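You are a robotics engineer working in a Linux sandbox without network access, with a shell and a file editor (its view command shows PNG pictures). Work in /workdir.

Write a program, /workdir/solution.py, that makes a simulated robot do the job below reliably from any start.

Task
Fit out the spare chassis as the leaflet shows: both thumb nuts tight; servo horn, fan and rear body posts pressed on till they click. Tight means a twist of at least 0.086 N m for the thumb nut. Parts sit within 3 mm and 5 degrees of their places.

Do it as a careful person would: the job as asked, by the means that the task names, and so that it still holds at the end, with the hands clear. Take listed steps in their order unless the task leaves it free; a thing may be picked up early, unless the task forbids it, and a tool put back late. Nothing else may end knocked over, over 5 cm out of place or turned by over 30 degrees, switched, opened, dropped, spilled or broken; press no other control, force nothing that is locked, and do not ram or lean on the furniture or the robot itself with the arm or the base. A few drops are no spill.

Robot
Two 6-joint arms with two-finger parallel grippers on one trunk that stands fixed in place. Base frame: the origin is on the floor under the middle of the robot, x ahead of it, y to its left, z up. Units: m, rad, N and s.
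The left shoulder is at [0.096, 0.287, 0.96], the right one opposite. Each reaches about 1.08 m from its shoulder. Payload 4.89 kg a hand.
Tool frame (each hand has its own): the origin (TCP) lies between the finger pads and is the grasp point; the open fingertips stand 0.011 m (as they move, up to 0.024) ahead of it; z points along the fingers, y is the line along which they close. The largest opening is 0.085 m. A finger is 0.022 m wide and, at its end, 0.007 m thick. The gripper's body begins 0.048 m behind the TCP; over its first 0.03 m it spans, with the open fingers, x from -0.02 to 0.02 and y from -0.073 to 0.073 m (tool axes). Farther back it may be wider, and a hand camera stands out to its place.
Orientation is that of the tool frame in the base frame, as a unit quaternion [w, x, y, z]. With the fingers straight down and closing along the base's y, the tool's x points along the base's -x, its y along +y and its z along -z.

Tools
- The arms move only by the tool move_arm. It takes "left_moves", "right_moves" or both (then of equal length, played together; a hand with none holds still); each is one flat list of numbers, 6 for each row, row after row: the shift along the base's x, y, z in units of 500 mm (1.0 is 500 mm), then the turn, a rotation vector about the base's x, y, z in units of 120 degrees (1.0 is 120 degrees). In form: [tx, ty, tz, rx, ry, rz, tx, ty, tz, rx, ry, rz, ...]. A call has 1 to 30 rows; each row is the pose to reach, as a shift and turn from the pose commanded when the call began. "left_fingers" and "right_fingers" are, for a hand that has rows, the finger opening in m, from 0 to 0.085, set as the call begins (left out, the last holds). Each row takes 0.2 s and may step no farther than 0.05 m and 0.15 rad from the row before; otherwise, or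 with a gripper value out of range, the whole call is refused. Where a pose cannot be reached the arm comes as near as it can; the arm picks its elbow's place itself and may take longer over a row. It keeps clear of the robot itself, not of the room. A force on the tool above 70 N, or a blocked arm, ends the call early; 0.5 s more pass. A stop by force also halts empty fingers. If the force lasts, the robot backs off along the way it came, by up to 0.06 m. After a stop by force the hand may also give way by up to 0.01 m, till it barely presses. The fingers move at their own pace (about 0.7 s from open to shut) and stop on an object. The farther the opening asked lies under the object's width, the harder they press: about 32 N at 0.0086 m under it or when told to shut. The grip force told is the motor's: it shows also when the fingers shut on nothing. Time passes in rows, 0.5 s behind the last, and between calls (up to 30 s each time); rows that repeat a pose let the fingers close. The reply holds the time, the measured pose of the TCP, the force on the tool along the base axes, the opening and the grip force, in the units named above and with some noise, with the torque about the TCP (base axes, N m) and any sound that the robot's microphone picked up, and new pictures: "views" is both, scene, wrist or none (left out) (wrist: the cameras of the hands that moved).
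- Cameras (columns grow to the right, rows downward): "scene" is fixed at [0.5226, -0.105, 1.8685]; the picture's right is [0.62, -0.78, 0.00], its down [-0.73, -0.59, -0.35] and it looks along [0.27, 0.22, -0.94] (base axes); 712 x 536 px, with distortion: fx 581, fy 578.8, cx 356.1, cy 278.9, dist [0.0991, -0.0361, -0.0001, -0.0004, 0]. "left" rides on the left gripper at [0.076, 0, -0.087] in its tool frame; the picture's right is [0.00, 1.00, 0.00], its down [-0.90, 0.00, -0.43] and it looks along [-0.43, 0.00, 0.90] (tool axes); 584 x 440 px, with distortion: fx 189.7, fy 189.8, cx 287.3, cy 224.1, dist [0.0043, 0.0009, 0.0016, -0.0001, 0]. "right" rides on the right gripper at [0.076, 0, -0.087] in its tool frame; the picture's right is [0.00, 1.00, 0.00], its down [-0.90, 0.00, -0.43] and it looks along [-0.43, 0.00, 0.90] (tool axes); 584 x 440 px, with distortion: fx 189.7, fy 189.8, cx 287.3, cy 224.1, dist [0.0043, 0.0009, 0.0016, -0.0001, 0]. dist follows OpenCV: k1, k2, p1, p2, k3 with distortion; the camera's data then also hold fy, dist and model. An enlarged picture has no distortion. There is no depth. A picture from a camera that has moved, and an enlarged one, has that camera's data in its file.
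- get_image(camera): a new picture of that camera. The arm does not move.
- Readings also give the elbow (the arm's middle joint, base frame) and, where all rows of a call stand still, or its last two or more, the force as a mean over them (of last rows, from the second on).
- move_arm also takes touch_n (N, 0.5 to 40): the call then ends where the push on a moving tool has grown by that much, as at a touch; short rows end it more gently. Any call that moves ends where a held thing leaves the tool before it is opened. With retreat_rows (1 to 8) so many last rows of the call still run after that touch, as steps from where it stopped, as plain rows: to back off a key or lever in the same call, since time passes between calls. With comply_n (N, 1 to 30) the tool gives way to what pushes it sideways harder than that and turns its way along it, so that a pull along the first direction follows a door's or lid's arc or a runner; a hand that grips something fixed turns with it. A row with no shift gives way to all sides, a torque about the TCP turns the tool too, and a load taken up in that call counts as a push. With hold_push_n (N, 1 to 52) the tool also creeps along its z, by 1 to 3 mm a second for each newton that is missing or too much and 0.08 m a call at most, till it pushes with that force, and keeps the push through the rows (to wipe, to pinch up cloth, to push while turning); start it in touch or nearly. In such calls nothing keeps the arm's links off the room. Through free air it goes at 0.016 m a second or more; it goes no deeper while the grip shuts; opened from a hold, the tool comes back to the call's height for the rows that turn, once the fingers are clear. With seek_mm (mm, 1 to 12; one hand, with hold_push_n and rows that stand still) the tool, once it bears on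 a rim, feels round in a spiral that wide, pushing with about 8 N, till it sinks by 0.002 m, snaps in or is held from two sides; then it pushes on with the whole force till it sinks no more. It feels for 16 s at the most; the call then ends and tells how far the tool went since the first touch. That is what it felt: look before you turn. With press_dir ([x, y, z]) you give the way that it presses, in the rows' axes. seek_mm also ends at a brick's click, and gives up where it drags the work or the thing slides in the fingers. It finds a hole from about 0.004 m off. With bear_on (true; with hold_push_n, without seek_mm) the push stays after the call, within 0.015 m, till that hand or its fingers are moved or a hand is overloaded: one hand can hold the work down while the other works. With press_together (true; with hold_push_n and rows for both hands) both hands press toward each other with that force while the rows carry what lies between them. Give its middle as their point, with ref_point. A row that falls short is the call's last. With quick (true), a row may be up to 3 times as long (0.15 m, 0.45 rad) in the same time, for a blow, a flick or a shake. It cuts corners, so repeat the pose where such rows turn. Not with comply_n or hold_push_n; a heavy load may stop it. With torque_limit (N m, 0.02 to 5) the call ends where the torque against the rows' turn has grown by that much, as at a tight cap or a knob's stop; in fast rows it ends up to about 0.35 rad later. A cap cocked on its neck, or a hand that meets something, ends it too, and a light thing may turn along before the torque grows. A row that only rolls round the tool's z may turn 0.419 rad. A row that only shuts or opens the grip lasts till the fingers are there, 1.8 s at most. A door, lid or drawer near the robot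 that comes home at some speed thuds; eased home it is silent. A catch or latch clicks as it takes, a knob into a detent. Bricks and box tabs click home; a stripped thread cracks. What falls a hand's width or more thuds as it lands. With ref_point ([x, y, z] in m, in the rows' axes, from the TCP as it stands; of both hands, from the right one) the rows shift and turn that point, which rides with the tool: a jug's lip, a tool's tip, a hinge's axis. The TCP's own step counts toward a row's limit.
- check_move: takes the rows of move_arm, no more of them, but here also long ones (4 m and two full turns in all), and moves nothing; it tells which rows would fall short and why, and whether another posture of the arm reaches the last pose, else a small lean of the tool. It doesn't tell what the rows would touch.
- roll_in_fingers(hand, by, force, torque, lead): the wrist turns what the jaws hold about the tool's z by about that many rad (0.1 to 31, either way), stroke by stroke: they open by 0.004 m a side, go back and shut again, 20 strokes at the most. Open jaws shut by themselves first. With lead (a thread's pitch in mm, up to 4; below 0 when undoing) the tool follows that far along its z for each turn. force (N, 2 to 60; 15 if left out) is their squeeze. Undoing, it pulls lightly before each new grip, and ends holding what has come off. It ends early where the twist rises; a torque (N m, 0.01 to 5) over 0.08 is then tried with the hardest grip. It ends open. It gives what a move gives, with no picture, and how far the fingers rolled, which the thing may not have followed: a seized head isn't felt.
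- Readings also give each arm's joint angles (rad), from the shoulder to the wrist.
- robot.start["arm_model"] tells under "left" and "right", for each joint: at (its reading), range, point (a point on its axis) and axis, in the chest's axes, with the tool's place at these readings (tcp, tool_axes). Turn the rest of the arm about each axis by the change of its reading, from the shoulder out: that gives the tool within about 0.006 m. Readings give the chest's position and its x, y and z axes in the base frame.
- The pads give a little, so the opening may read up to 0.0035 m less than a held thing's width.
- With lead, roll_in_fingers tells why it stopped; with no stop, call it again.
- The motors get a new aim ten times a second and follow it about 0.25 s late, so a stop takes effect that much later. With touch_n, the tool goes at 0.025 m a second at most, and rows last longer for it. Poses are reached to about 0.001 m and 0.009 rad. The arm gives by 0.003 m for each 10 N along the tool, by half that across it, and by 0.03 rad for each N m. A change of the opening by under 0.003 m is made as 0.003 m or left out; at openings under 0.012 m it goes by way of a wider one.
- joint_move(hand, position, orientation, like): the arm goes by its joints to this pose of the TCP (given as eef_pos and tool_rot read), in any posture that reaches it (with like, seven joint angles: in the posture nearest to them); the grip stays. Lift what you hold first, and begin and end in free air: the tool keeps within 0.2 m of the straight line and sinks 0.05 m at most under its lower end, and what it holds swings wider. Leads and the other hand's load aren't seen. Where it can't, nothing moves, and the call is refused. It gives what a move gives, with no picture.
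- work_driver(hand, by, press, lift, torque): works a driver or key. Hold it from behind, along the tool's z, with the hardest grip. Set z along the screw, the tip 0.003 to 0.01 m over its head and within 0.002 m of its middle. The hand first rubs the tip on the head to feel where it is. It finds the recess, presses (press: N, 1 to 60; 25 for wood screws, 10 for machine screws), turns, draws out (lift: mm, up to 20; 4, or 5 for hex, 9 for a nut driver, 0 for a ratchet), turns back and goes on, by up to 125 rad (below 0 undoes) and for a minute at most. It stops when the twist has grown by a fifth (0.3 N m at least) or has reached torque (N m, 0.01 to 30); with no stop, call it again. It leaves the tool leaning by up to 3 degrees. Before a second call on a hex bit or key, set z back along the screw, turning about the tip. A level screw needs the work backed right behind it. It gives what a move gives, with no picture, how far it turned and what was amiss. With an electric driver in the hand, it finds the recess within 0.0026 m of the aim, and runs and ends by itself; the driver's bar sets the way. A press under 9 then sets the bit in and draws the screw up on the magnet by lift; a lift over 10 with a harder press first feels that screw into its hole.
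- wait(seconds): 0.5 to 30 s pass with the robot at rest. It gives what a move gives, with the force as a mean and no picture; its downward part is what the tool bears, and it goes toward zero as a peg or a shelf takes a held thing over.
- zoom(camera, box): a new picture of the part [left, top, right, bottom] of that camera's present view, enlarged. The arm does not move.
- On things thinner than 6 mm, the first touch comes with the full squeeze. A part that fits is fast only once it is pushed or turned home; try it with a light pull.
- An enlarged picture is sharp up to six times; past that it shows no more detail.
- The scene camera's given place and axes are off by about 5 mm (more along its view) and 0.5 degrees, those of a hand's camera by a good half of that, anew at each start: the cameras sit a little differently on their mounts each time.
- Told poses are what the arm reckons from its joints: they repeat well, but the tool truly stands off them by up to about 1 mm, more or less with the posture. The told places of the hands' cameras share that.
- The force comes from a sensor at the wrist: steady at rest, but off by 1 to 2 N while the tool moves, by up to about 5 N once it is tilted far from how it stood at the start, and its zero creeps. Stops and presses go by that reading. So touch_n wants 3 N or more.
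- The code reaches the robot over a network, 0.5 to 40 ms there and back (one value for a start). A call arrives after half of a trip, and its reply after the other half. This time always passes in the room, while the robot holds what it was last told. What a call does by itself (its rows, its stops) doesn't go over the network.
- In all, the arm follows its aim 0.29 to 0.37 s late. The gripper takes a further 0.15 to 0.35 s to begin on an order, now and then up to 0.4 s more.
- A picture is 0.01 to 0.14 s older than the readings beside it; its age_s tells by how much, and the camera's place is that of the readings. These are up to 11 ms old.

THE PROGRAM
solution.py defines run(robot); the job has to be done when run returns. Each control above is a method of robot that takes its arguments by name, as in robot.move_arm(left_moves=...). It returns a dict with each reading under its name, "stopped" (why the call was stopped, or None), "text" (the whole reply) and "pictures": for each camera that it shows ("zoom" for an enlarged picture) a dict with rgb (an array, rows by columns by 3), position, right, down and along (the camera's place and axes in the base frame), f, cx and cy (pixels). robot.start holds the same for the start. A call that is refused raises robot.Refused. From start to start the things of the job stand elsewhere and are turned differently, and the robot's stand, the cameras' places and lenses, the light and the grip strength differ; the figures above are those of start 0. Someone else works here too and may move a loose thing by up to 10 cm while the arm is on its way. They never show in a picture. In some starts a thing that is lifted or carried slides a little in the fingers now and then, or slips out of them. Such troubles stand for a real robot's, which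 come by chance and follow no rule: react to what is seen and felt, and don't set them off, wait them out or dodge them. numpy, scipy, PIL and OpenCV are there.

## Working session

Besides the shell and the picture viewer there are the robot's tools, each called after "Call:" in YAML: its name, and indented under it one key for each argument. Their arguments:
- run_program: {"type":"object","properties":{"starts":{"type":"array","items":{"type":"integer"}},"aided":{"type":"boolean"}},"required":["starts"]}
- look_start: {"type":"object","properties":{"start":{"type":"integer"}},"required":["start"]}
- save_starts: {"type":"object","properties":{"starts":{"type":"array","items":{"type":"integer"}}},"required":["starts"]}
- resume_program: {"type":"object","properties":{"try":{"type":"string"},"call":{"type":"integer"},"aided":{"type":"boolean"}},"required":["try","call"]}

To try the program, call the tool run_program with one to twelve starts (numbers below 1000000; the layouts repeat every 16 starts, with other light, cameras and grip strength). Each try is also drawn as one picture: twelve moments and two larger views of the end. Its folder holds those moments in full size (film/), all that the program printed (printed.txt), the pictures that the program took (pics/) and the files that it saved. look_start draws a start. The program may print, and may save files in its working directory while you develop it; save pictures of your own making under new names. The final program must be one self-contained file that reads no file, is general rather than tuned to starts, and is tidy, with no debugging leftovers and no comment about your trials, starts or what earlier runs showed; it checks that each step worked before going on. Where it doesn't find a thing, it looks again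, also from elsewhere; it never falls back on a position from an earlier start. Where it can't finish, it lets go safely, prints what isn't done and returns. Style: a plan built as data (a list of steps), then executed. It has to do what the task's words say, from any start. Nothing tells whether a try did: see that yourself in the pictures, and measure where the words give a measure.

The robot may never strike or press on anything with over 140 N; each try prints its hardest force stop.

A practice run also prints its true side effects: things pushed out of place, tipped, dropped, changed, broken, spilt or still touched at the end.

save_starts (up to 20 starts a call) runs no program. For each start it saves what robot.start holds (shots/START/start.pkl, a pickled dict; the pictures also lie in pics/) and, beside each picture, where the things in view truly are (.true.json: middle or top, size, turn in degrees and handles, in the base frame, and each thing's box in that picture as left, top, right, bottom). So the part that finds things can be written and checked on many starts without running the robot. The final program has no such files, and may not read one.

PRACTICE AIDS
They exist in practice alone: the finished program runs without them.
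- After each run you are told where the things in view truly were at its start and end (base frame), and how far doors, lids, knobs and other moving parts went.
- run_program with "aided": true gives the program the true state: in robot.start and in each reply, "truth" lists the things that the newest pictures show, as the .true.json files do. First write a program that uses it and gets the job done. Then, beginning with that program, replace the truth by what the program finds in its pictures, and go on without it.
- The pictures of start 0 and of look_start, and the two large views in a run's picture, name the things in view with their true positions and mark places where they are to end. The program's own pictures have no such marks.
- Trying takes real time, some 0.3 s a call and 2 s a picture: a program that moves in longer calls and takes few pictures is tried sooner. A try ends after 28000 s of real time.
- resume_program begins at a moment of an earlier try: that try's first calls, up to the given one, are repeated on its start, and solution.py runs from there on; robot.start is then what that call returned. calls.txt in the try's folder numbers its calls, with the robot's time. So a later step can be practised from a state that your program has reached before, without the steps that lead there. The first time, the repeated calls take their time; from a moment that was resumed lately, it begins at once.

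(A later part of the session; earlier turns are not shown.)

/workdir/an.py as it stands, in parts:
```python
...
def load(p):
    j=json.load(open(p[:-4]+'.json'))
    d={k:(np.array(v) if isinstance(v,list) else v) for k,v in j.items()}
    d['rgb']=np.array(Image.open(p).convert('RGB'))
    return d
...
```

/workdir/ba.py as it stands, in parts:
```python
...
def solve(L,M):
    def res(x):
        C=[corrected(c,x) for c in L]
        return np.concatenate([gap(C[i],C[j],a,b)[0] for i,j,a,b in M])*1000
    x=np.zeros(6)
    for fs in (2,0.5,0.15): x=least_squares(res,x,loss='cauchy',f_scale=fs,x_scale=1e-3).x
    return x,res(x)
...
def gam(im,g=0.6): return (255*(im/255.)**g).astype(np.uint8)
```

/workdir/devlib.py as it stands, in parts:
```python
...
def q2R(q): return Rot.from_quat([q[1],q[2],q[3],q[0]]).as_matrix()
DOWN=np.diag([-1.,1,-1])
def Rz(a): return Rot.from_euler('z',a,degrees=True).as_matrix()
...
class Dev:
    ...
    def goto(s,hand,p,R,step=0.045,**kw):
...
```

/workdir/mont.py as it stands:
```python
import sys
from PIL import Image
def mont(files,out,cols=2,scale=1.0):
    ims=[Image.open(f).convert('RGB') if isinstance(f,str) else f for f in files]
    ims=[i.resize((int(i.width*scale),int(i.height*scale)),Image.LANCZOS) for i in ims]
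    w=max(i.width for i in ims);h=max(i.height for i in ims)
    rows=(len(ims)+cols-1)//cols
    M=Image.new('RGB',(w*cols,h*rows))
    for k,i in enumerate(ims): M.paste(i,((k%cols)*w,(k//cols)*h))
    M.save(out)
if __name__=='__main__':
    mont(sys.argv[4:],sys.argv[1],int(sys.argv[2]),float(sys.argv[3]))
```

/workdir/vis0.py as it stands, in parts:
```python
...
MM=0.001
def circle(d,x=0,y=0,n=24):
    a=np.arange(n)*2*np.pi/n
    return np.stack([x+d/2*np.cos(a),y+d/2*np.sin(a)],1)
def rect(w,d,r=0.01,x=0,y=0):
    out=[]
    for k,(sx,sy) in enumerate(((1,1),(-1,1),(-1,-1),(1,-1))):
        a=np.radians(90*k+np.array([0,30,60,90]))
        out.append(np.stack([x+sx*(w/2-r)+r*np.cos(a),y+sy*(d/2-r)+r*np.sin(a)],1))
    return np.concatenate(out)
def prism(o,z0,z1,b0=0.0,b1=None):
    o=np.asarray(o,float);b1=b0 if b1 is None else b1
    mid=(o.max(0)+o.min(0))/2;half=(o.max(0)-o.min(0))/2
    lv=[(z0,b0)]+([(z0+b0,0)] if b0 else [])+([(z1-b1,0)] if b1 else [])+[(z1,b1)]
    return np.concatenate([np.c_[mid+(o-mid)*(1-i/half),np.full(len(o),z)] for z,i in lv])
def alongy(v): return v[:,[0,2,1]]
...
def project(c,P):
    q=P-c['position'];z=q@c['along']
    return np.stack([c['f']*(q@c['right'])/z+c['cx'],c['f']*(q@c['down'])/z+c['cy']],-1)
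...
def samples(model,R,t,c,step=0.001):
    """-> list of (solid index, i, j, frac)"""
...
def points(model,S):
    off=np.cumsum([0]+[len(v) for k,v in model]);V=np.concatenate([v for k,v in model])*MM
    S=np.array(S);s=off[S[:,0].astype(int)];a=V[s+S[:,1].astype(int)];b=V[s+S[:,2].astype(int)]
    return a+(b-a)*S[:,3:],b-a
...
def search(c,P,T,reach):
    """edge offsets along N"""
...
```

View /workdir/v/a.png

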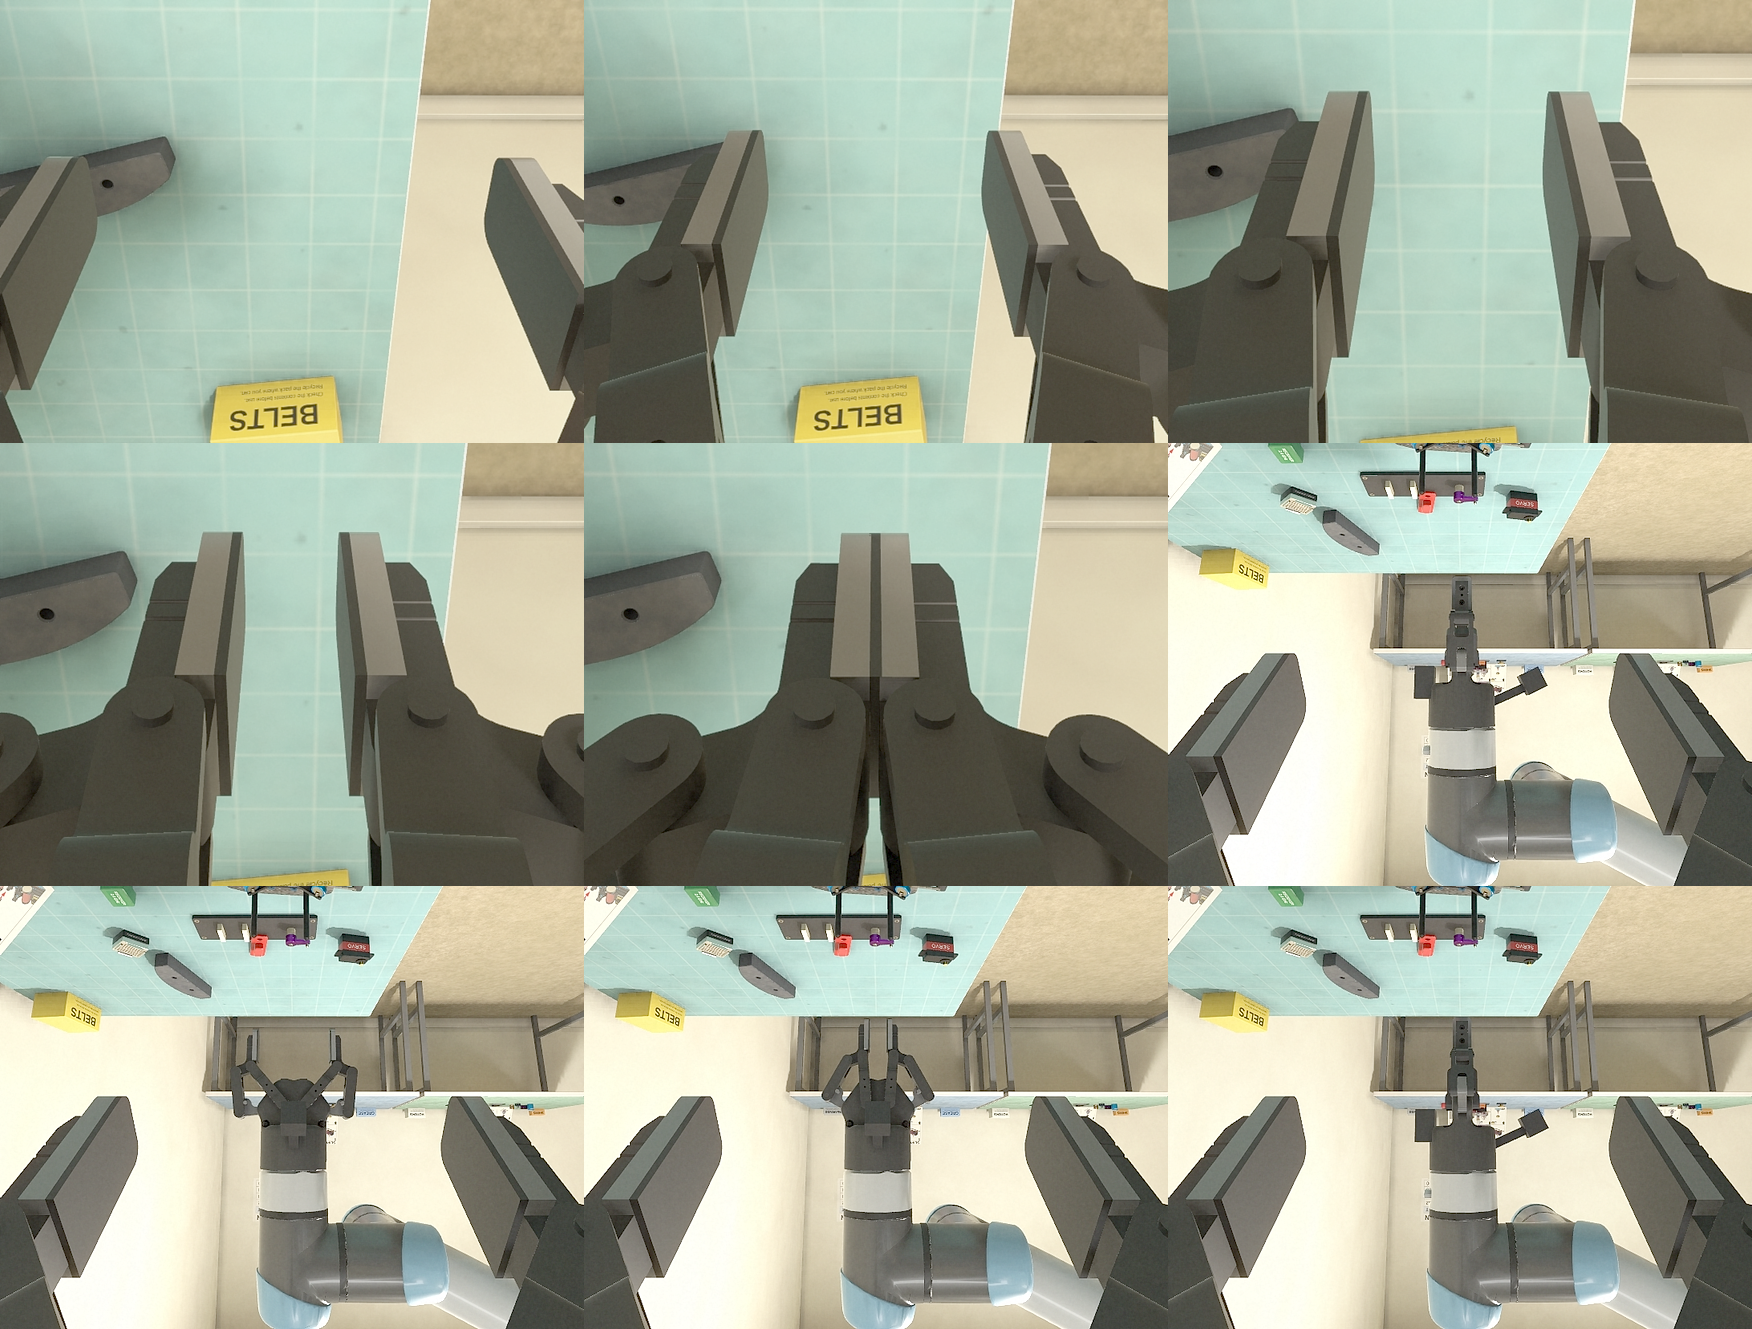

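```bash
cd /workdir; cat > d5.py <<'E'
from dims import *
from devlib import q2R
import glob
ms=[]
for f in glob.glob('runs/00[67]*/log.pkl'):
    for c in pickle.load(open(f,'rb')):
        h=c['hand'];R=q2R(c['read'][h+'_tool_rot']);ms.append(np.r_[R.T@(c['position']-c['read'][h+'_eef_pos'])*1000,R.T@c['along'],R.T@c['right']])
np.set_printoptions(precision=4);print(np.mean(ms,0),np.std(ms,0))
m=np.mean(ms,0);al=m[3:6]/np.linalg.norm(m[3:6])
L=pickle.load(open('runs/008_start4/log.pkl','rb'))[:5]
def tip(w): return np.sqrt(57.15**2-(w/2-5)**2)-32.7
def pads(d,w):
    T=tip(w)+d['dz']*(w/85)**2
    o=np.array([(-11,T-d['len']),(11,T-d['len'])]+[(s*(11-d['r']+d['r']*np.cos(a)),T-d['r2']+d['r2']*np.sin(a)) for s in(1,-1) for a in np.radians([0,22,45,68,90])])*[d['w']/22,1]
    out=[]
    for s in(1,-1):
        y=w/2+d['dy']
        out+=[('s',alongy(prism(o,*sorted((s*y,s*(y+d['t']))))))]
        out+=[('o',alongy(prism(rect(17,40,y=T-d['b']-20),*sorted((s*(y+2),s*(y+15))))))]
        out+=[('o',alongy(prism(rect(40,30,y=T-37-15),*sorted((s*(y-8),s*(y+25))))))]
    return out
d=dict(len=37.5,r=4,r2=4,w=22,t=7.5,dz=0,dy=0,b=9);names=list(d)[:-1]
x=np.zeros(6);piv=np.array([0,0,0.015])
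def cam(c,x):
    Q=Rot.from_rotvec(x[3:]).as_matrix();e=dict(c);e['position']=Q@(m[:3]*MM-piv)+piv+x[:3]
    e['along']=Q@al;e['right']=Q@[0,1,0];e['down']=np.cross(e['along'],e['right']);return e
for reach in(6,5,4,3,2,1.5,1,.6,.5,.4):
    J=[];r=[];w=[];ims=[]
    for c in L:
        W=c['read']['left_gripper_width']*1000;e=cam(c,x);mm=pads(d,W);S=samples(mm,np.eye(3),np.zeros(3),e,0.0004);P,T=points(mm,S)
        N,s,g=search(e,P,T,reach*MM)
        J.append(np.c_[-N,-np.cross(P-piv,N)*1000,np.array([np.sum((points(pads({**d,n:d[n]+.01},W),S)[0]-P)*N,1)*1e5 for n in names]).T]);r.append(s*1000);w.append(np.clip(g/.3,0,1)**2)
        im=cv2.resize(gam(c['rgb'],.6),None,fx=1.5,fy=1.5)
        for (u,v),q in zip(project(e,P)*1.5+.25,s): cv2.circle(im,(int(u*16),int(v*16)),16,(0,255,0) if abs(q)<0.00015 else (255,0,255),-1,cv2.LINE_AA,4)
        ims.append(Image.fromarray(im[100:480]))
    J,r,w=map(np.concatenate,(J,r,w));y=np.zeros(J.shape[1]);pr=np.r_[[.01]*3,[1/0.005]*3,[1 if reach<3 else 100]*len(names)]
    for k in range(10):
        Wt=w/(1+((r-J@y)/(reach*.3))**2)/.09;y=np.linalg.solve(J.T@(J*Wt[:,None])+np.diag(pr**2),J.T@(Wt*r)-pr**2*np.r_[x[:3]*1000,x[3:],np.zeros(len(names))])
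    x+=np.r_[y[:3]*MM,y[3:6]]
    for n,v in zip(names,y[6:]): d[n]+=v
print(x[:3]*1000,np.degrees(x[3:]),{k:round(float(v),2) for k,v in d.items()},np.median(abs(r-J@y)))
mont([ims[0],ims[1],ims[2],ims[4]],'v/a.png',2)
E
python3 d5.py
cat > ex.py <<'E'
def run(robot):
    d=Dev(robot)
    def show(tag,r,p,R):
        print(tag,(np.array(r['left_eef_pos'])-p)*1000,Rot.from_matrix(q2R(r['left_tool_rot'])@R.T).as_rotvec(degrees=True).round(2),r['t'],r['left_wrist_force'],r['left_moment'])
    for p,R in(([0.7,0.62,0.9],DOWN),([0.85,0.2,0.9],Rz(80)@DOWN)):
        p=np.array(p);show('go',d.goto('left',p,R),p,R);show('wait',robot.wait(seconds=1),p,R)
        for dp in([.0003,0,0],[.0003,0,0],[0,.0003,0],[0,.0003,0],[0,-.0005,0],[-.0005,0,0],[0,0,-.005],[0,0,-.01],[0,0,-.02],[0,0,.02]):
            p=p+dp;show(str(dp),d.goto('left',p,R),p,R)
        for a in(.2,.2,-.3,5,-5):
            R=Rz(a)@R;show(str(a),d.goto('left',p,R),p,R)
E
cat devlib.py ex.py > solution.py
```

```text
[ 76.2962  -0.0095 -86.6599  -0.4298  -0.0002   0.9029  -0.0003   1.       0.0001] [0.4085 0.3932 0.2932 0.0012 0.0013 0.0006 0.0012 0.     0.0015]
[ 2.6063  0.4612 -0.5583] [-0.0704  0.2123 -0.219 ] {'len': 37.5, 'r': 4.78, 'r2': 5.21, 'w': 21.85, 't': 6.52, 'dz': 0.59, 'dy': -0.05, 'b': 9.0} 0.029759183204567687
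```

Call:
run_program:
  starts: [4]
  aided: true

```text
start 4: the program ran to its end; ended at 36 s after 34 calls; force stops 0; side effects: none; picture: runs/009_start4/film.png
truly, at the start (base frame, m): spare chassis middle [0.748, 0.054, 0.776], turned -96.0 degrees; saddle pack middle [0.627, -0.276, 0.751], turned -91.0 degrees; saddle pack middle [0.892, -0.293, 0.751], turned -136.0 degrees; battery strap middle [0.773, -0.361, 0.746], turned 87.0 degrees; steering servo middle [0.667, 0.344, 0.76], turned -14.0 degrees; radio receiver middle [0.946, 0.221, 0.748], turned 91.0 degrees; speed control middle [0.979, 0.344, 0.75], turned -45.0 degrees; foam bumper middle [0.941, 0.464, 0.751], turned -165.0 degrees; bumper plate middle [0.801, 0.357, 0.75], turned 82.0 degrees; thumb nut middle [0.765, -0.205, 0.751], turned -101.0 degrees; body post middle [0.842, -0.22, 0.779], turned -90.0 degrees; thumb nut middle [0.811, -0.206, 0.751], turned -98.0 degrees; body post middle [0.886, -0.22, 0.779], turned -90.0 degrees; servo horn middle [0.745, 0.31, 0.761], turned -90.0 degrees; cooling fan middle [0.967, 0.093, 0.746], turned -3.0 degrees
truly, at the end (base frame, m): spare chassis middle [0.748, 0.054, 0.776], turned -96.0 degrees; saddle pack middle [0.627, -0.276, 0.751], turned -91.0 degrees; saddle pack middle [0.892, -0.293, 0.751], turned -136.0 degrees; battery strap middle [0.773, -0.361, 0.746], turned 87.0 degrees; steering servo middle [0.667, 0.344, 0.76], turned -14.0 degrees; radio receiver middle [0.946, 0.221, 0.748], turned 91.0 degrees; speed control middle [0.979, 0.344, 0.75], turned -45.0 degrees; foam bumper middle [0.941, 0.464, 0.751], turned -165.0 degrees; bumper plate middle [0.801, 0.357, 0.75], turned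 82.0 degrees; thumb nut middle [0.765, -0.205, 0.751], turned -101.0 degrees; body post middle [0.842, -0.22, 0.779], turned -90.0 degrees; thumb nut middle [0.811, -0.206, 0.751], turned -98.0 degrees; body post middle [0.886, -0.22, 0.779], turned -90.0 degrees; servo horn middle [0.745, 0.31, 0.761], turned -90.0 degrees; cooling fan middle [0.967, 0.093, 0.746], turned -3.0 degrees; leaflet middle [1.113, 0.011, 0.873], turned -91.0 degrees
  0.1 -0.4] [-0.11  0.    0.11] 8.8 [-0.2, -0.4, 0.0] [0.05, -0.01, 0.0]
[-0.0005, 0, 0] [-0.1  0.1 -0.4] [-0.11  0.    0.11] 9.6 [-0.1, -0.3, -0.1] [0.03, -0.01, -0.01]
[0, 0, -0.005] [-0.1  0.3  0.3] [-0.11  0.    0.11] 10.5 [-0.3, -0.4, 0.0] [0.03, -0.04, -0.01]
[0, 0, -0.01] [-0.2  0.   0. ] [-0.11  0.    0.11] 11.3 [0.6, -0.6, -0.1] [0.08, 0.09, -0.01]
[0, 0, -0.02] [ 0.1  0.1 -0.1] [-0.11  0.    0.11] 12.1 [-0.1, -0.4, 0.0] [0.05, -0.02, 0.0]
[0, 0, 0.02] [ 0.2  0.3 -0.3] [-0.11  0.    0.11] 13.0 [0.1, -0.1, -0.8] [0.01, 0.05, -0.03]
0.2 [ 0.2  0.2 -0.2] [-0.11 -0.   -0.09] 13.8 [0.0, -0.3, -0.6] [0.04, 0.02, -0.03]
0.2 [ 0.2  0.2 -0.2] [-0.11 -0.   -0.29] 14.6 [-0.1, -0.2, -0.5] [0.03, 0.0, -0.02]
-0.3 [ 0.2  0.2 -0.1] [-0.11 -0.    0.01] 15.5 [-0.1, -0.2, -0.3] [0.02, 0.0, -0.03]
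5 [ 0.2  0.2 -0.2] [-0.11 -0.01  0.06] 16.3 [0.0, -0.5, -0.4] [0.06, 0.0, -0.03]
-5 [ 0.2  0.2 -0.2] [-0.11 -0.    0.13] 17.1 [0.2, -0.6, -0.5] [0.07, 0.04, -0.02]
go [-0.2  1.2  0.7] [ 0.07 -0.09  0.02] 20.6 [0.0, -0.5, -0.5] [0.07, -0.01, -0.02]
wait [-0.2  1.2  0.6] [ 0.07 -0.09  0.02] 22.1 [0.1, -0.6, -0.6] [0.07, 0.0, -0.02]
[0.0003, 0, 0] [ 0.3  0.1 -0.3] [ 0.16 -0.01  0.02] 23.8 [-0.1, -0.7, -0.2] [0.08, -0.01, -0.02]
[0.0003, 0, 0] [ 0.   0.1 -0.2] [ 0.07 -0.09  0.02] 24.7 [-0.2, -0.6, -0.3] [0.08, -0.02, -0.02]
[0, 0.0003, 0] [ 0.  -0.2 -0.2] [ 0.07 -0.09  0.02] 25.5 [-0.3, -0.6, -0.4] [0.08, -0.04, -0.02]
[0, 0.0003, 0] [ 0.  -0.5 -0.2] [ 0.07 -0.09  0.02] 26.3 [0.0, -0.4, -0.2] [0.05, 0.0, -0.02]
[0, -0.0005, 0] [ 0.   0.  -0.2] [ 0.07 -0.09  0.02] 27.2 [0.0, -0.5, -0.4] [0.06, 0.0, -0.02]
[-0.0005, 0, 0] [ 0.6  0.  -0.2] [ 0.07 -0.09  0.02] 28.0 [-0.2, -0.4, -0.4] [0.04, -0.04, -0.02]
[0, 0, -0.005] [ 0.2 -0.1  0.1] [ 0.07 -0.09  0.02] 28.8 [0.2, -0.3, 0.1] [0.03, 0.03, 0.0]
[0, 0, -0.01] [ 0.  -0.2  0.2] [ 0.07 -0.09  0.02] 29.7 [-0.1, -0.2, -0.3] [0.0, 0.0, -0.02]
[0, 0, -0.02] [ 0.1 -0.3  0.2] [ 0.07 -0.09  0.02] 30.5 [0.0, -0.1, 0.1] [0.01, 0.01, -0.01]
[0, 0, 0.02] [-0.5 -0.3 -0.1] [ 0.07 -0.09  0.02] 31.5 [0.1, -0.7, -0.6] [0.07, 0.02, -0.01]
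0.2 [-0.1 -0.2  0.4] [ 0.07 -0.09 -0.18] 32.3 [0.3, -0.8, -0.6] [0.08, 0.05, -0.02]
0.2 [-0.1 -0.2  0.4] [ 0.07 -0.09  0.11] 33.2 [0.5, -0.3, -0.6] [0.03, 0.06, -0.01]
-0.3 [-0.1 -0.2  0.3] [ 0.07 -0.09 -0.08] 34.0 [-0.1, -0.3, -0.6] [0.03, -0.03, -0.02]
5 [-0.1 -0.2  0.4] [ 0.08 -0.08 -0.21] 34.8 [0.1, -0.7, -0.4] [0.07, 0.01, -0.02]
-5 [-0.1 -0.2  0.3] [ 0.07 -0.09  0.08] 35.7 [0.0, -0.2, -0.7] [0.03, 0.02, -0.02]
```

View /workdir/v/a.png

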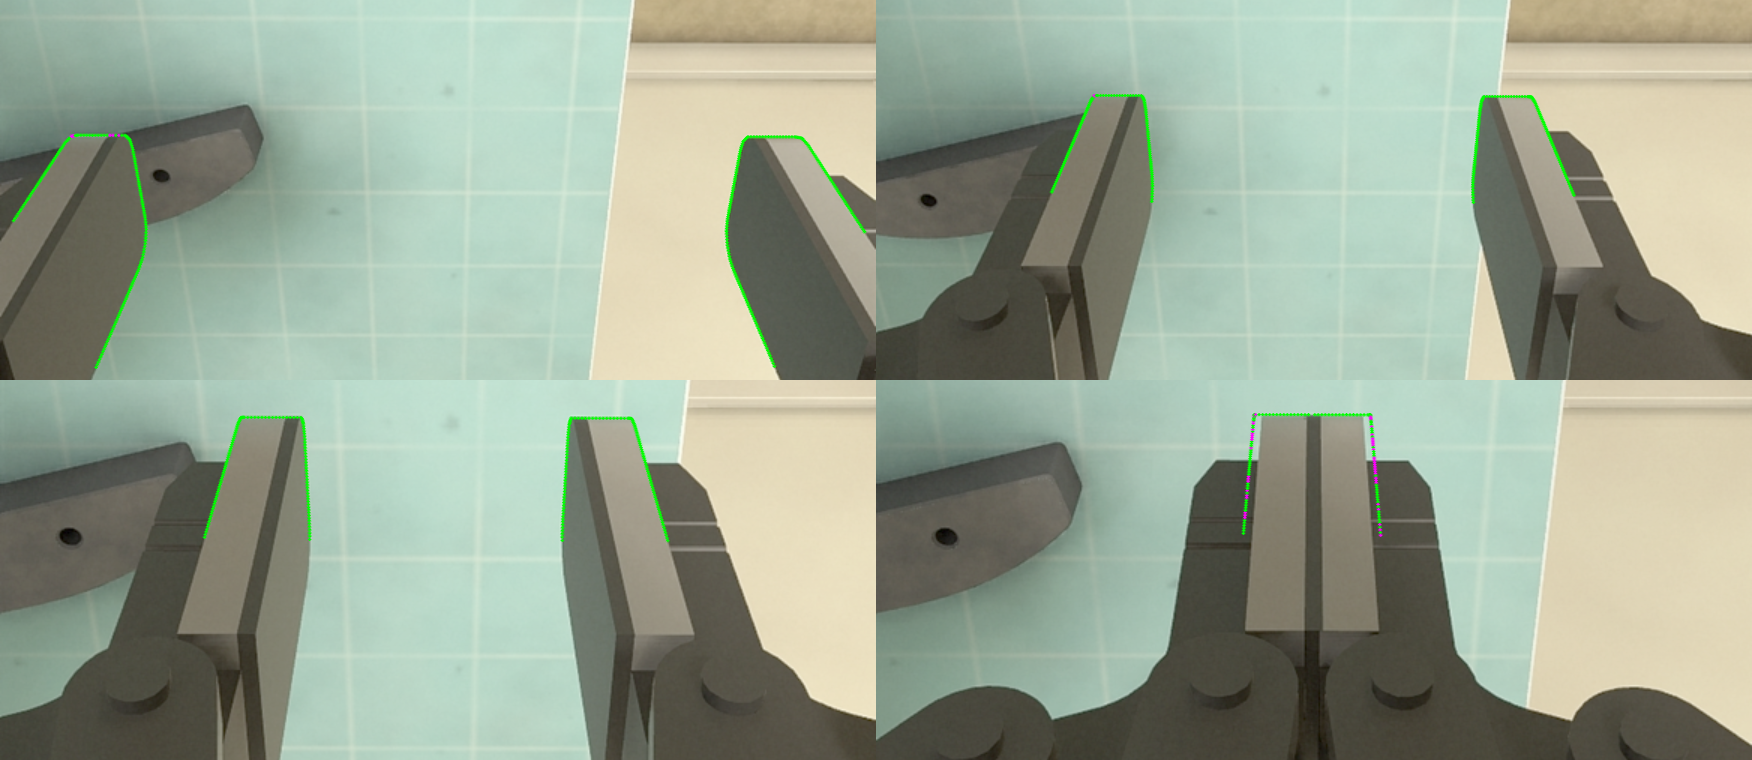

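```bash
cd /workdir
python3 - <<'E'
import pickle,glob,numpy as np
from devlib import q2R
for f in sorted(glob.glob('runs/00[678]*/log.pkl')):
  L=pickle.load(open(f,'rb'))
  for h in('left','right'):
    ms=[]
    for c in L:
        if c['hand']!=h: continue
        R=q2R(c['read'][h+'_tool_rot']);ms.append(np.r_[R.T@(c['position']-c['read'][h+'_eef_pos'])*1000,R.T@c['along']*1000,(R.T@c['right'])[0]*1000])
    if ms: print(f[5:16],h,len(ms),np.mean(ms,0).round(2),np.std(ms,0).round(2))
L=pickle.load(open('runs/008_start4/log.pkl','rb'))
for c in L[:5]: print(c['position'],c['along'],c['read']['left_eef_pos'],c['read']['left_tool_rot'])
E
```

```text
006_start6/ left 20 [  76.01   -0.07  -86.83 -429.34   -1.21  903.16   -0.98] [0.4  0.38 0.15 1.15 1.02 0.55 1.04]
007_start10 left 12 [  76.22   -0.21  -86.79 -429.8     0.33  902.91    1.15] [0.41 0.43 0.22 0.8  1.44 0.37 0.77]
007_start11 left 20 [  76.23    0.16  -86.77 -429.94   -0.41  902.87   -0.94] [0.37 0.36 0.24 1.25 1.06 0.59 0.7 ]
007_start11 right 20 [  76.59   -0.05  -86.38 -430.03   -0.24  902.83   -0.86] [0.25 0.29 0.22 0.73 1.16 0.35 0.82]
007_start12 right 11 [  76.5    -0.11  -86.27 -430.48    0.36  902.58    0.94] [0.2  0.32 0.14 1.28 1.26 0.62 0.77]
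007_start14 left 11 [  76.18    0.14  -86.73 -429.67    0.46  902.98    0.15] [0.45 0.49 0.24 1.34 1.1  0.65 1.15]
007_start3/ left 11 [  76.39    0.04  -86.82 -429.68    0.33  902.98   -0.12] [0.36 0.37 0.2  1.69 1.6  0.82 0.86]
008_start4/ left 5 [  76.1    -0.42  -86.9  -430.16   -1.85  902.74   -1.46] [0.   0.   0.   0.05 0.   0.05 0.05]
008_start4/ right 4 [  76.22    0.    -86.02 -429.24   -1.26  903.15   -0.79] [0.09 0.03 0.08 0.93 0.26 0.43 0.33]
[0.6736 0.6197 1.087 ] [ 0.4301 -0.0028 -0.9028] [0.7497, 0.6201, 1.0001] [0.0, -0.001, 1.0, -0.001]
[0.6736 0.6197 1.087 ] [ 0.4302 -0.0028 -0.9027] [0.7497, 0.6201, 1.0001] [0.0, -0.001, 1.0, -0.001]
[0.6736 0.6197 1.087 ] [ 0.4302 -0.0028 -0.9027] [0.7497, 0.6201, 1.0001] [0.0, -0.001, 1.0, -0.001]
[0.6736 0.6197 1.087 ] [ 0.4302 -0.0028 -0.9027] [0.7497, 0.6201, 1.0001] [0.0, -0.001, 1.0, -0.001]
[0.6736 0.6197 1.087 ] [ 0.4301 -0.0028 -0.9028] [0.7497, 0.6201, 1.0001] [0.0, -0.001, 1.0, -0.001]
```

```bash
cd /workdir && ls && cat devlib.py && cat vis0.py
```

```text
an.py
ba.py
cal.py
chfit.pkl
d1.py
d2.py
d3.py
d4.py
d5.py
devlib.py
dims.py
ex.py
mont.py
pics
runs
shots
solution.py
src
start0
v
vis0.py
import numpy as np, pickle, time
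from PIL import Image
from scipy.spatial.transform import Rotation as Rot
np.set_printoptions(precision=4,suppress=True,linewidth=200)
def q2R(q): return Rot.from_quat([q[1],q[2],q[3],q[0]]).as_matrix()
DOWN=np.diag([-1.,1,-1])
def Rz(a): return Rot.from_euler('z',a,degrees=True).as_matrix()
def Ry(a): return Rot.from_euler('y',a,degrees=True).as_matrix()
def Rx(a): return Rot.from_euler('x',a,degrees=True).as_matrix()
CAM=np.array([0.076,0,-0.087])
def ik(hand,p,R):
    """stretch (m) of the two long links and wrist roll (deg)"""
    s=1 if hand=='left' else -1
    W=np.asarray(p)-0.242*R[:,2]-[0.06,0.42*s,0.96]
    a=np.arctan2(W[1],W[0])+s*np.arcsin(0.134/np.hypot(W[0],W[1]))
    u=np.array([np.cos(a),np.sin(a),0]);v=np.array([-u[1],u[0],0])
    a5=np.cross(R[:,2],v);a5/=np.linalg.norm(a5)
    P=W-0.1*a5
    return np.hypot(P@u,P[2]),np.degrees(np.arctan2(a5@R[:,1],-a5@R[:,0]))
def proj(c,P):
    q=np.asarray(P,float)-c['position'];z=q@c['along']
    return np.array([c['f']*(q@c['right'])/z+c['cx'],c['f']*(q@c['down'])/z+c['cy']])
class Dev:
    def __init__(s,robot):
        s.r=robot; s.last=robot.start
        s.cmd={h:(np.array(s.last[h+'_eef_pos']),q2R(s.last[h+'_tool_rot'])) for h in('left','right')}
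        s.log=[]
    def goto(s,hand,p,R,step=0.045,**kw):
        p0,R0=s.cmd[hand]
        d=np.array(p)-p0; rv=Rot.from_matrix(R@R0.T).as_rotvec()
        if np.linalg.norm(rv)>2:
            r0=ik(hand,p0,R0)[1];r1=ik(hand,p,R)[1]
            rm=ik(hand,p0+d/2,Rot.from_rotvec(rv/2).as_matrix()@R0)[1]
            if abs(rm-(r0+r1)/2)>90: rv=rv*(1-2*np.pi/np.linalg.norm(rv))
            s.goto(hand,p0+d/2,Rot.from_rotvec(rv/2).as_matrix()@R0); 
            if np.linalg.norm(rv)>4: s.goto(hand,p0+d*.75,Rot.from_rotvec(rv*.75).as_matrix()@R0)
            return s.goto(hand,p,R,**kw)
        n=int(max(np.linalg.norm(d)/step,np.linalg.norm(rv)/0.14))+1
        rows=[]
        for k in range(1,n+1):
            rows+=list(d*k/n/0.5)+list(rv*k/n/np.radians(120))
        r=s.r.move_arm(**{hand+'_moves':[float(x) for x in rows]},**kw)
        s.cmd[hand]=(np.array(p,float),R); s.last=r
        m=np.array(r[hand+'_eef_pos'])
        if r['stopped'] or np.linalg.norm(m-p)>0.004:
            print('  off',r['stopped'],m-p); s.cmd[hand]=(m,q2R(r[hand+'_tool_rot']))
        return r
    def up(s,hand,z=0.93):
        p,R=s.cmd[hand]
        if p[2]<z-0.005:
            q=np.array([p[0],p[1],z])
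            while ik(hand,q,R)[0]>0.80: q[0]-=0.01
            s.goto(hand,q,R)
    def look(s,hand,target,dist,az=0,tilt=0,lean=0,k=6,name=''):
        """camera at dist from target, tilt from vertical, looking toward azimuth az; tool vertical + lean"""
        R=Rz(az)@Ry(-lean)@DOWN
        cam=np.array(target)+dist*(Rz(az)@Ry(-tilt)@[0,0,1.])
        p=cam-R@CAM
        st,roll=ik(hand,p,R)
        if st>0.805 or abs(roll)>170 or p[2]<0.835: print('skip',name,az,tilt,st,roll,p);return
        if np.linalg.norm(p-s.cmd[hand][0])>0.12: s.up(hand,0.88)
        s.goto(hand,p,R)
        s.last=s.r.wait(seconds=0.5)
        return s.zoom_at(hand,target,k,name)
    def zoom_at(s,hand,target,k,name=''):
        p,R=s.cmd[hand]
        c=dict(position=p+R@CAM,right=R[:,1],down=R@[-.903,0,-.43],along=R@[-.43,0,.903],f=189.7,cx=287.3,cy=224.1)
        r=s.zoom(hand,proj(c,target),k)
        z=dict(r['pictures']['zoom']);z['name']=name;z['hand']=hand;z['read']={k:v for k,v in s.last.items() if k.startswith(hand)}
        s.log.append(z);return z
    def zoom(s,cam,c=(287,224),k=3):
        W,H=(712,536) if cam=='scene' else (584,440)
        w,h=int(W/k),int(H/k)
        l=int(np.clip(c[0]-w/2,0,W-w));t=int(np.clip(c[1]-h/2,0,H-h))
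        return s.r.zoom(camera=cam,box=[l,t,l+w,t+h])
    def save(s): pickle.dump(s.log,open('log.pkl','wb'))
import numpy as np, cv2
from scipy.spatial import ConvexHull
from scipy.spatial.transform import Rotation as Rot
MM=0.001
def circle(d,x=0,y=0,n=24):
    a=np.arange(n)*2*np.pi/n
    return np.stack([x+d/2*np.cos(a),y+d/2*np.sin(a)],1)
def rect(w,d,r=0.01,x=0,y=0):
    out=[]
    for k,(sx,sy) in enumerate(((1,1),(-1,1),(-1,-1),(1,-1))):
        a=np.radians(90*k+np.array([0,30,60,90]))
        out.append(np.stack([x+sx*(w/2-r)+r*np.cos(a),y+sy*(d/2-r)+r*np.sin(a)],1))
    return np.concatenate(out)
def prism(o,z0,z1,b0=0.0,b1=None):
    o=np.asarray(o,float);b1=b0 if b1 is None else b1
    mid=(o.max(0)+o.min(0))/2;half=(o.max(0)-o.min(0))/2
    lv=[(z0,b0)]+([(z0+b0,0)] if b0 else [])+([(z1-b1,0)] if b1 else [])+[(z1,b1)]
    return np.concatenate([np.c_[mid+(o-mid)*(1-i/half),np.full(len(o),z)] for z,i in lv])
def alongy(v): return v[:,[0,2,1]]
def rod(a,b,d):
    a,b=np.array(a,float),np.array(b,float);R=Rot.align_vectors([b-a],[[0,0,1]])[0].as_matrix()
    return a+prism(circle(d,n=12),0,np.linalg.norm(b-a))@R.T
def mark(o,z): return np.c_[o,np.full(len(o),z)]
def project(c,P):
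    q=P-c['position'];z=q@c['along']
    return np.stack([c['f']*(q@c['right'])/z+c['cx'],c['f']*(q@c['down'])/z+c['cy']],-1)
def planes(v):
    e=ConvexHull(v).equations
    return e[np.unique(np.round(e,6),axis=0,return_index=True)[1]]
def hidden(P,eye,eq,grow):
    a=P@eq[:,:3].T+eq[:,3]-grow; b=eq[:,:3]@eye+eq[:,3]-grow
    with np.errstate(divide='ignore',invalid='ignore'): t=a/(a-b)
    lo=np.where((a>0)&(b<=0),t,0).max(1);hi=np.where((a<=0)&(b>0),t,1).min(1)
    return (lo<hi)&~((a>0)&(b>0)).any(1)
def samples(model,R,t,c,step=0.001):
    """-> list of (solid index, i, j, frac)"""
    eye=R.T@(c['position']-t);V=[v*MM for k,v in model];E=[planes(v) if k[0]!='m' else None for (k,_),v in zip(model,V)]
    out=[]
    for s,((kind,_),v) in enumerate(zip(model,V)):
        if kind=='o' or (kind=='m' and eye[2]<v[0,2]): continue
        uv=project(c,v@R.T+t);h=ConvexHull(uv).vertices;h2=np.roll(h,-1)
        L=np.linalg.norm(v[h2]-v[h],axis=1);cum=np.r_[0,np.cumsum(L)]
        d=np.arange(step/2,cum[-1],step);k=np.searchsorted(cum,d)-1;fr=(d-cum[k])/L[k]
        i,j=h[k],h2[k];P=v[i]+(v[j]-v[i])*fr[:,None]
        q=project(c,P@R.T+t);H,W=c['rgb'].shape[:2]
        ok=(q[:,0]>8)&(q[:,0]<W-8)&(q[:,1]>8)&(q[:,1]<H-8)
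        for s2,e in enumerate(E):
            if s2!=s and e is not None and ok.any(): ok[ok]=~hidden(P[ok],eye,e,-0.0001 if kind=='m' else 0.0002)
        out+=[(s,a,b,f) for a,b,f in zip(i[ok],j[ok],fr[ok])]
    return out
def points(model,S):
    off=np.cumsum([0]+[len(v) for k,v in model]);V=np.concatenate([v for k,v in model])*MM
    S=np.array(S);s=off[S[:,0].astype(int)];a=V[s+S[:,1].astype(int)];b=V[s+S[:,2].astype(int)]
    return a+(b-a)*S[:,3:],b-a
def feat(c):
    if 'feat' not in c:
        L=np.log(cv2.GaussianBlur(c['rgb'].astype(np.float32),(0,0),0.8)+20)
        c['feat']=L-0.6*L.mean(2,keepdims=True)
    return c['feat']
def search(c,P,T,reach):
    """edge offsets along N"""
    D=P-c['position'];T=T/np.linalg.norm(T,axis=1,keepdims=True);N=np.cross(D,T);N/=np.linalg.norm(N,axis=1,keepdims=True)
    px=np.median(D@c['along'])/c['f'];s=np.arange(-int(reach/px*2)-3,int(reach/px*2)+4)*px/2
    prof=0
    for tau in(-0.0003,0,0.0003):
        q=project(c,P[:,None]+T[:,None]*tau+N[:,None]*s[:,None]).astype(np.float32)
        prof=prof+cv2.remap(feat(c),q[...,0],q[...,1],cv2.INTER_LINEAR,borderMode=cv2.BORDER_REPLICATE)/3
    g=np.linalg.norm(prof[:,4:]-prof[:,:-4],axis=2);s=s[2:-2]
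    peak=(g[:,1:-1]>g[:,:-2])&(g[:,1:-1]>=g[:,2:])
    sub=s[1:-1]+px/4*(g[:,:-2]-g[:,2:])/np.minimum(g[:,:-2]-2*g[:,1:-1]+g[:,2:],-1e-6)*peak
    sc=peak*g[:,1:-1]*np.exp(-0.5*(sub/reach*1.5)**2);k=sc.argmax(1);r=np.arange(len(P))
    return N,sub[r,k],g[r,k+1]*peak[r,k]
```

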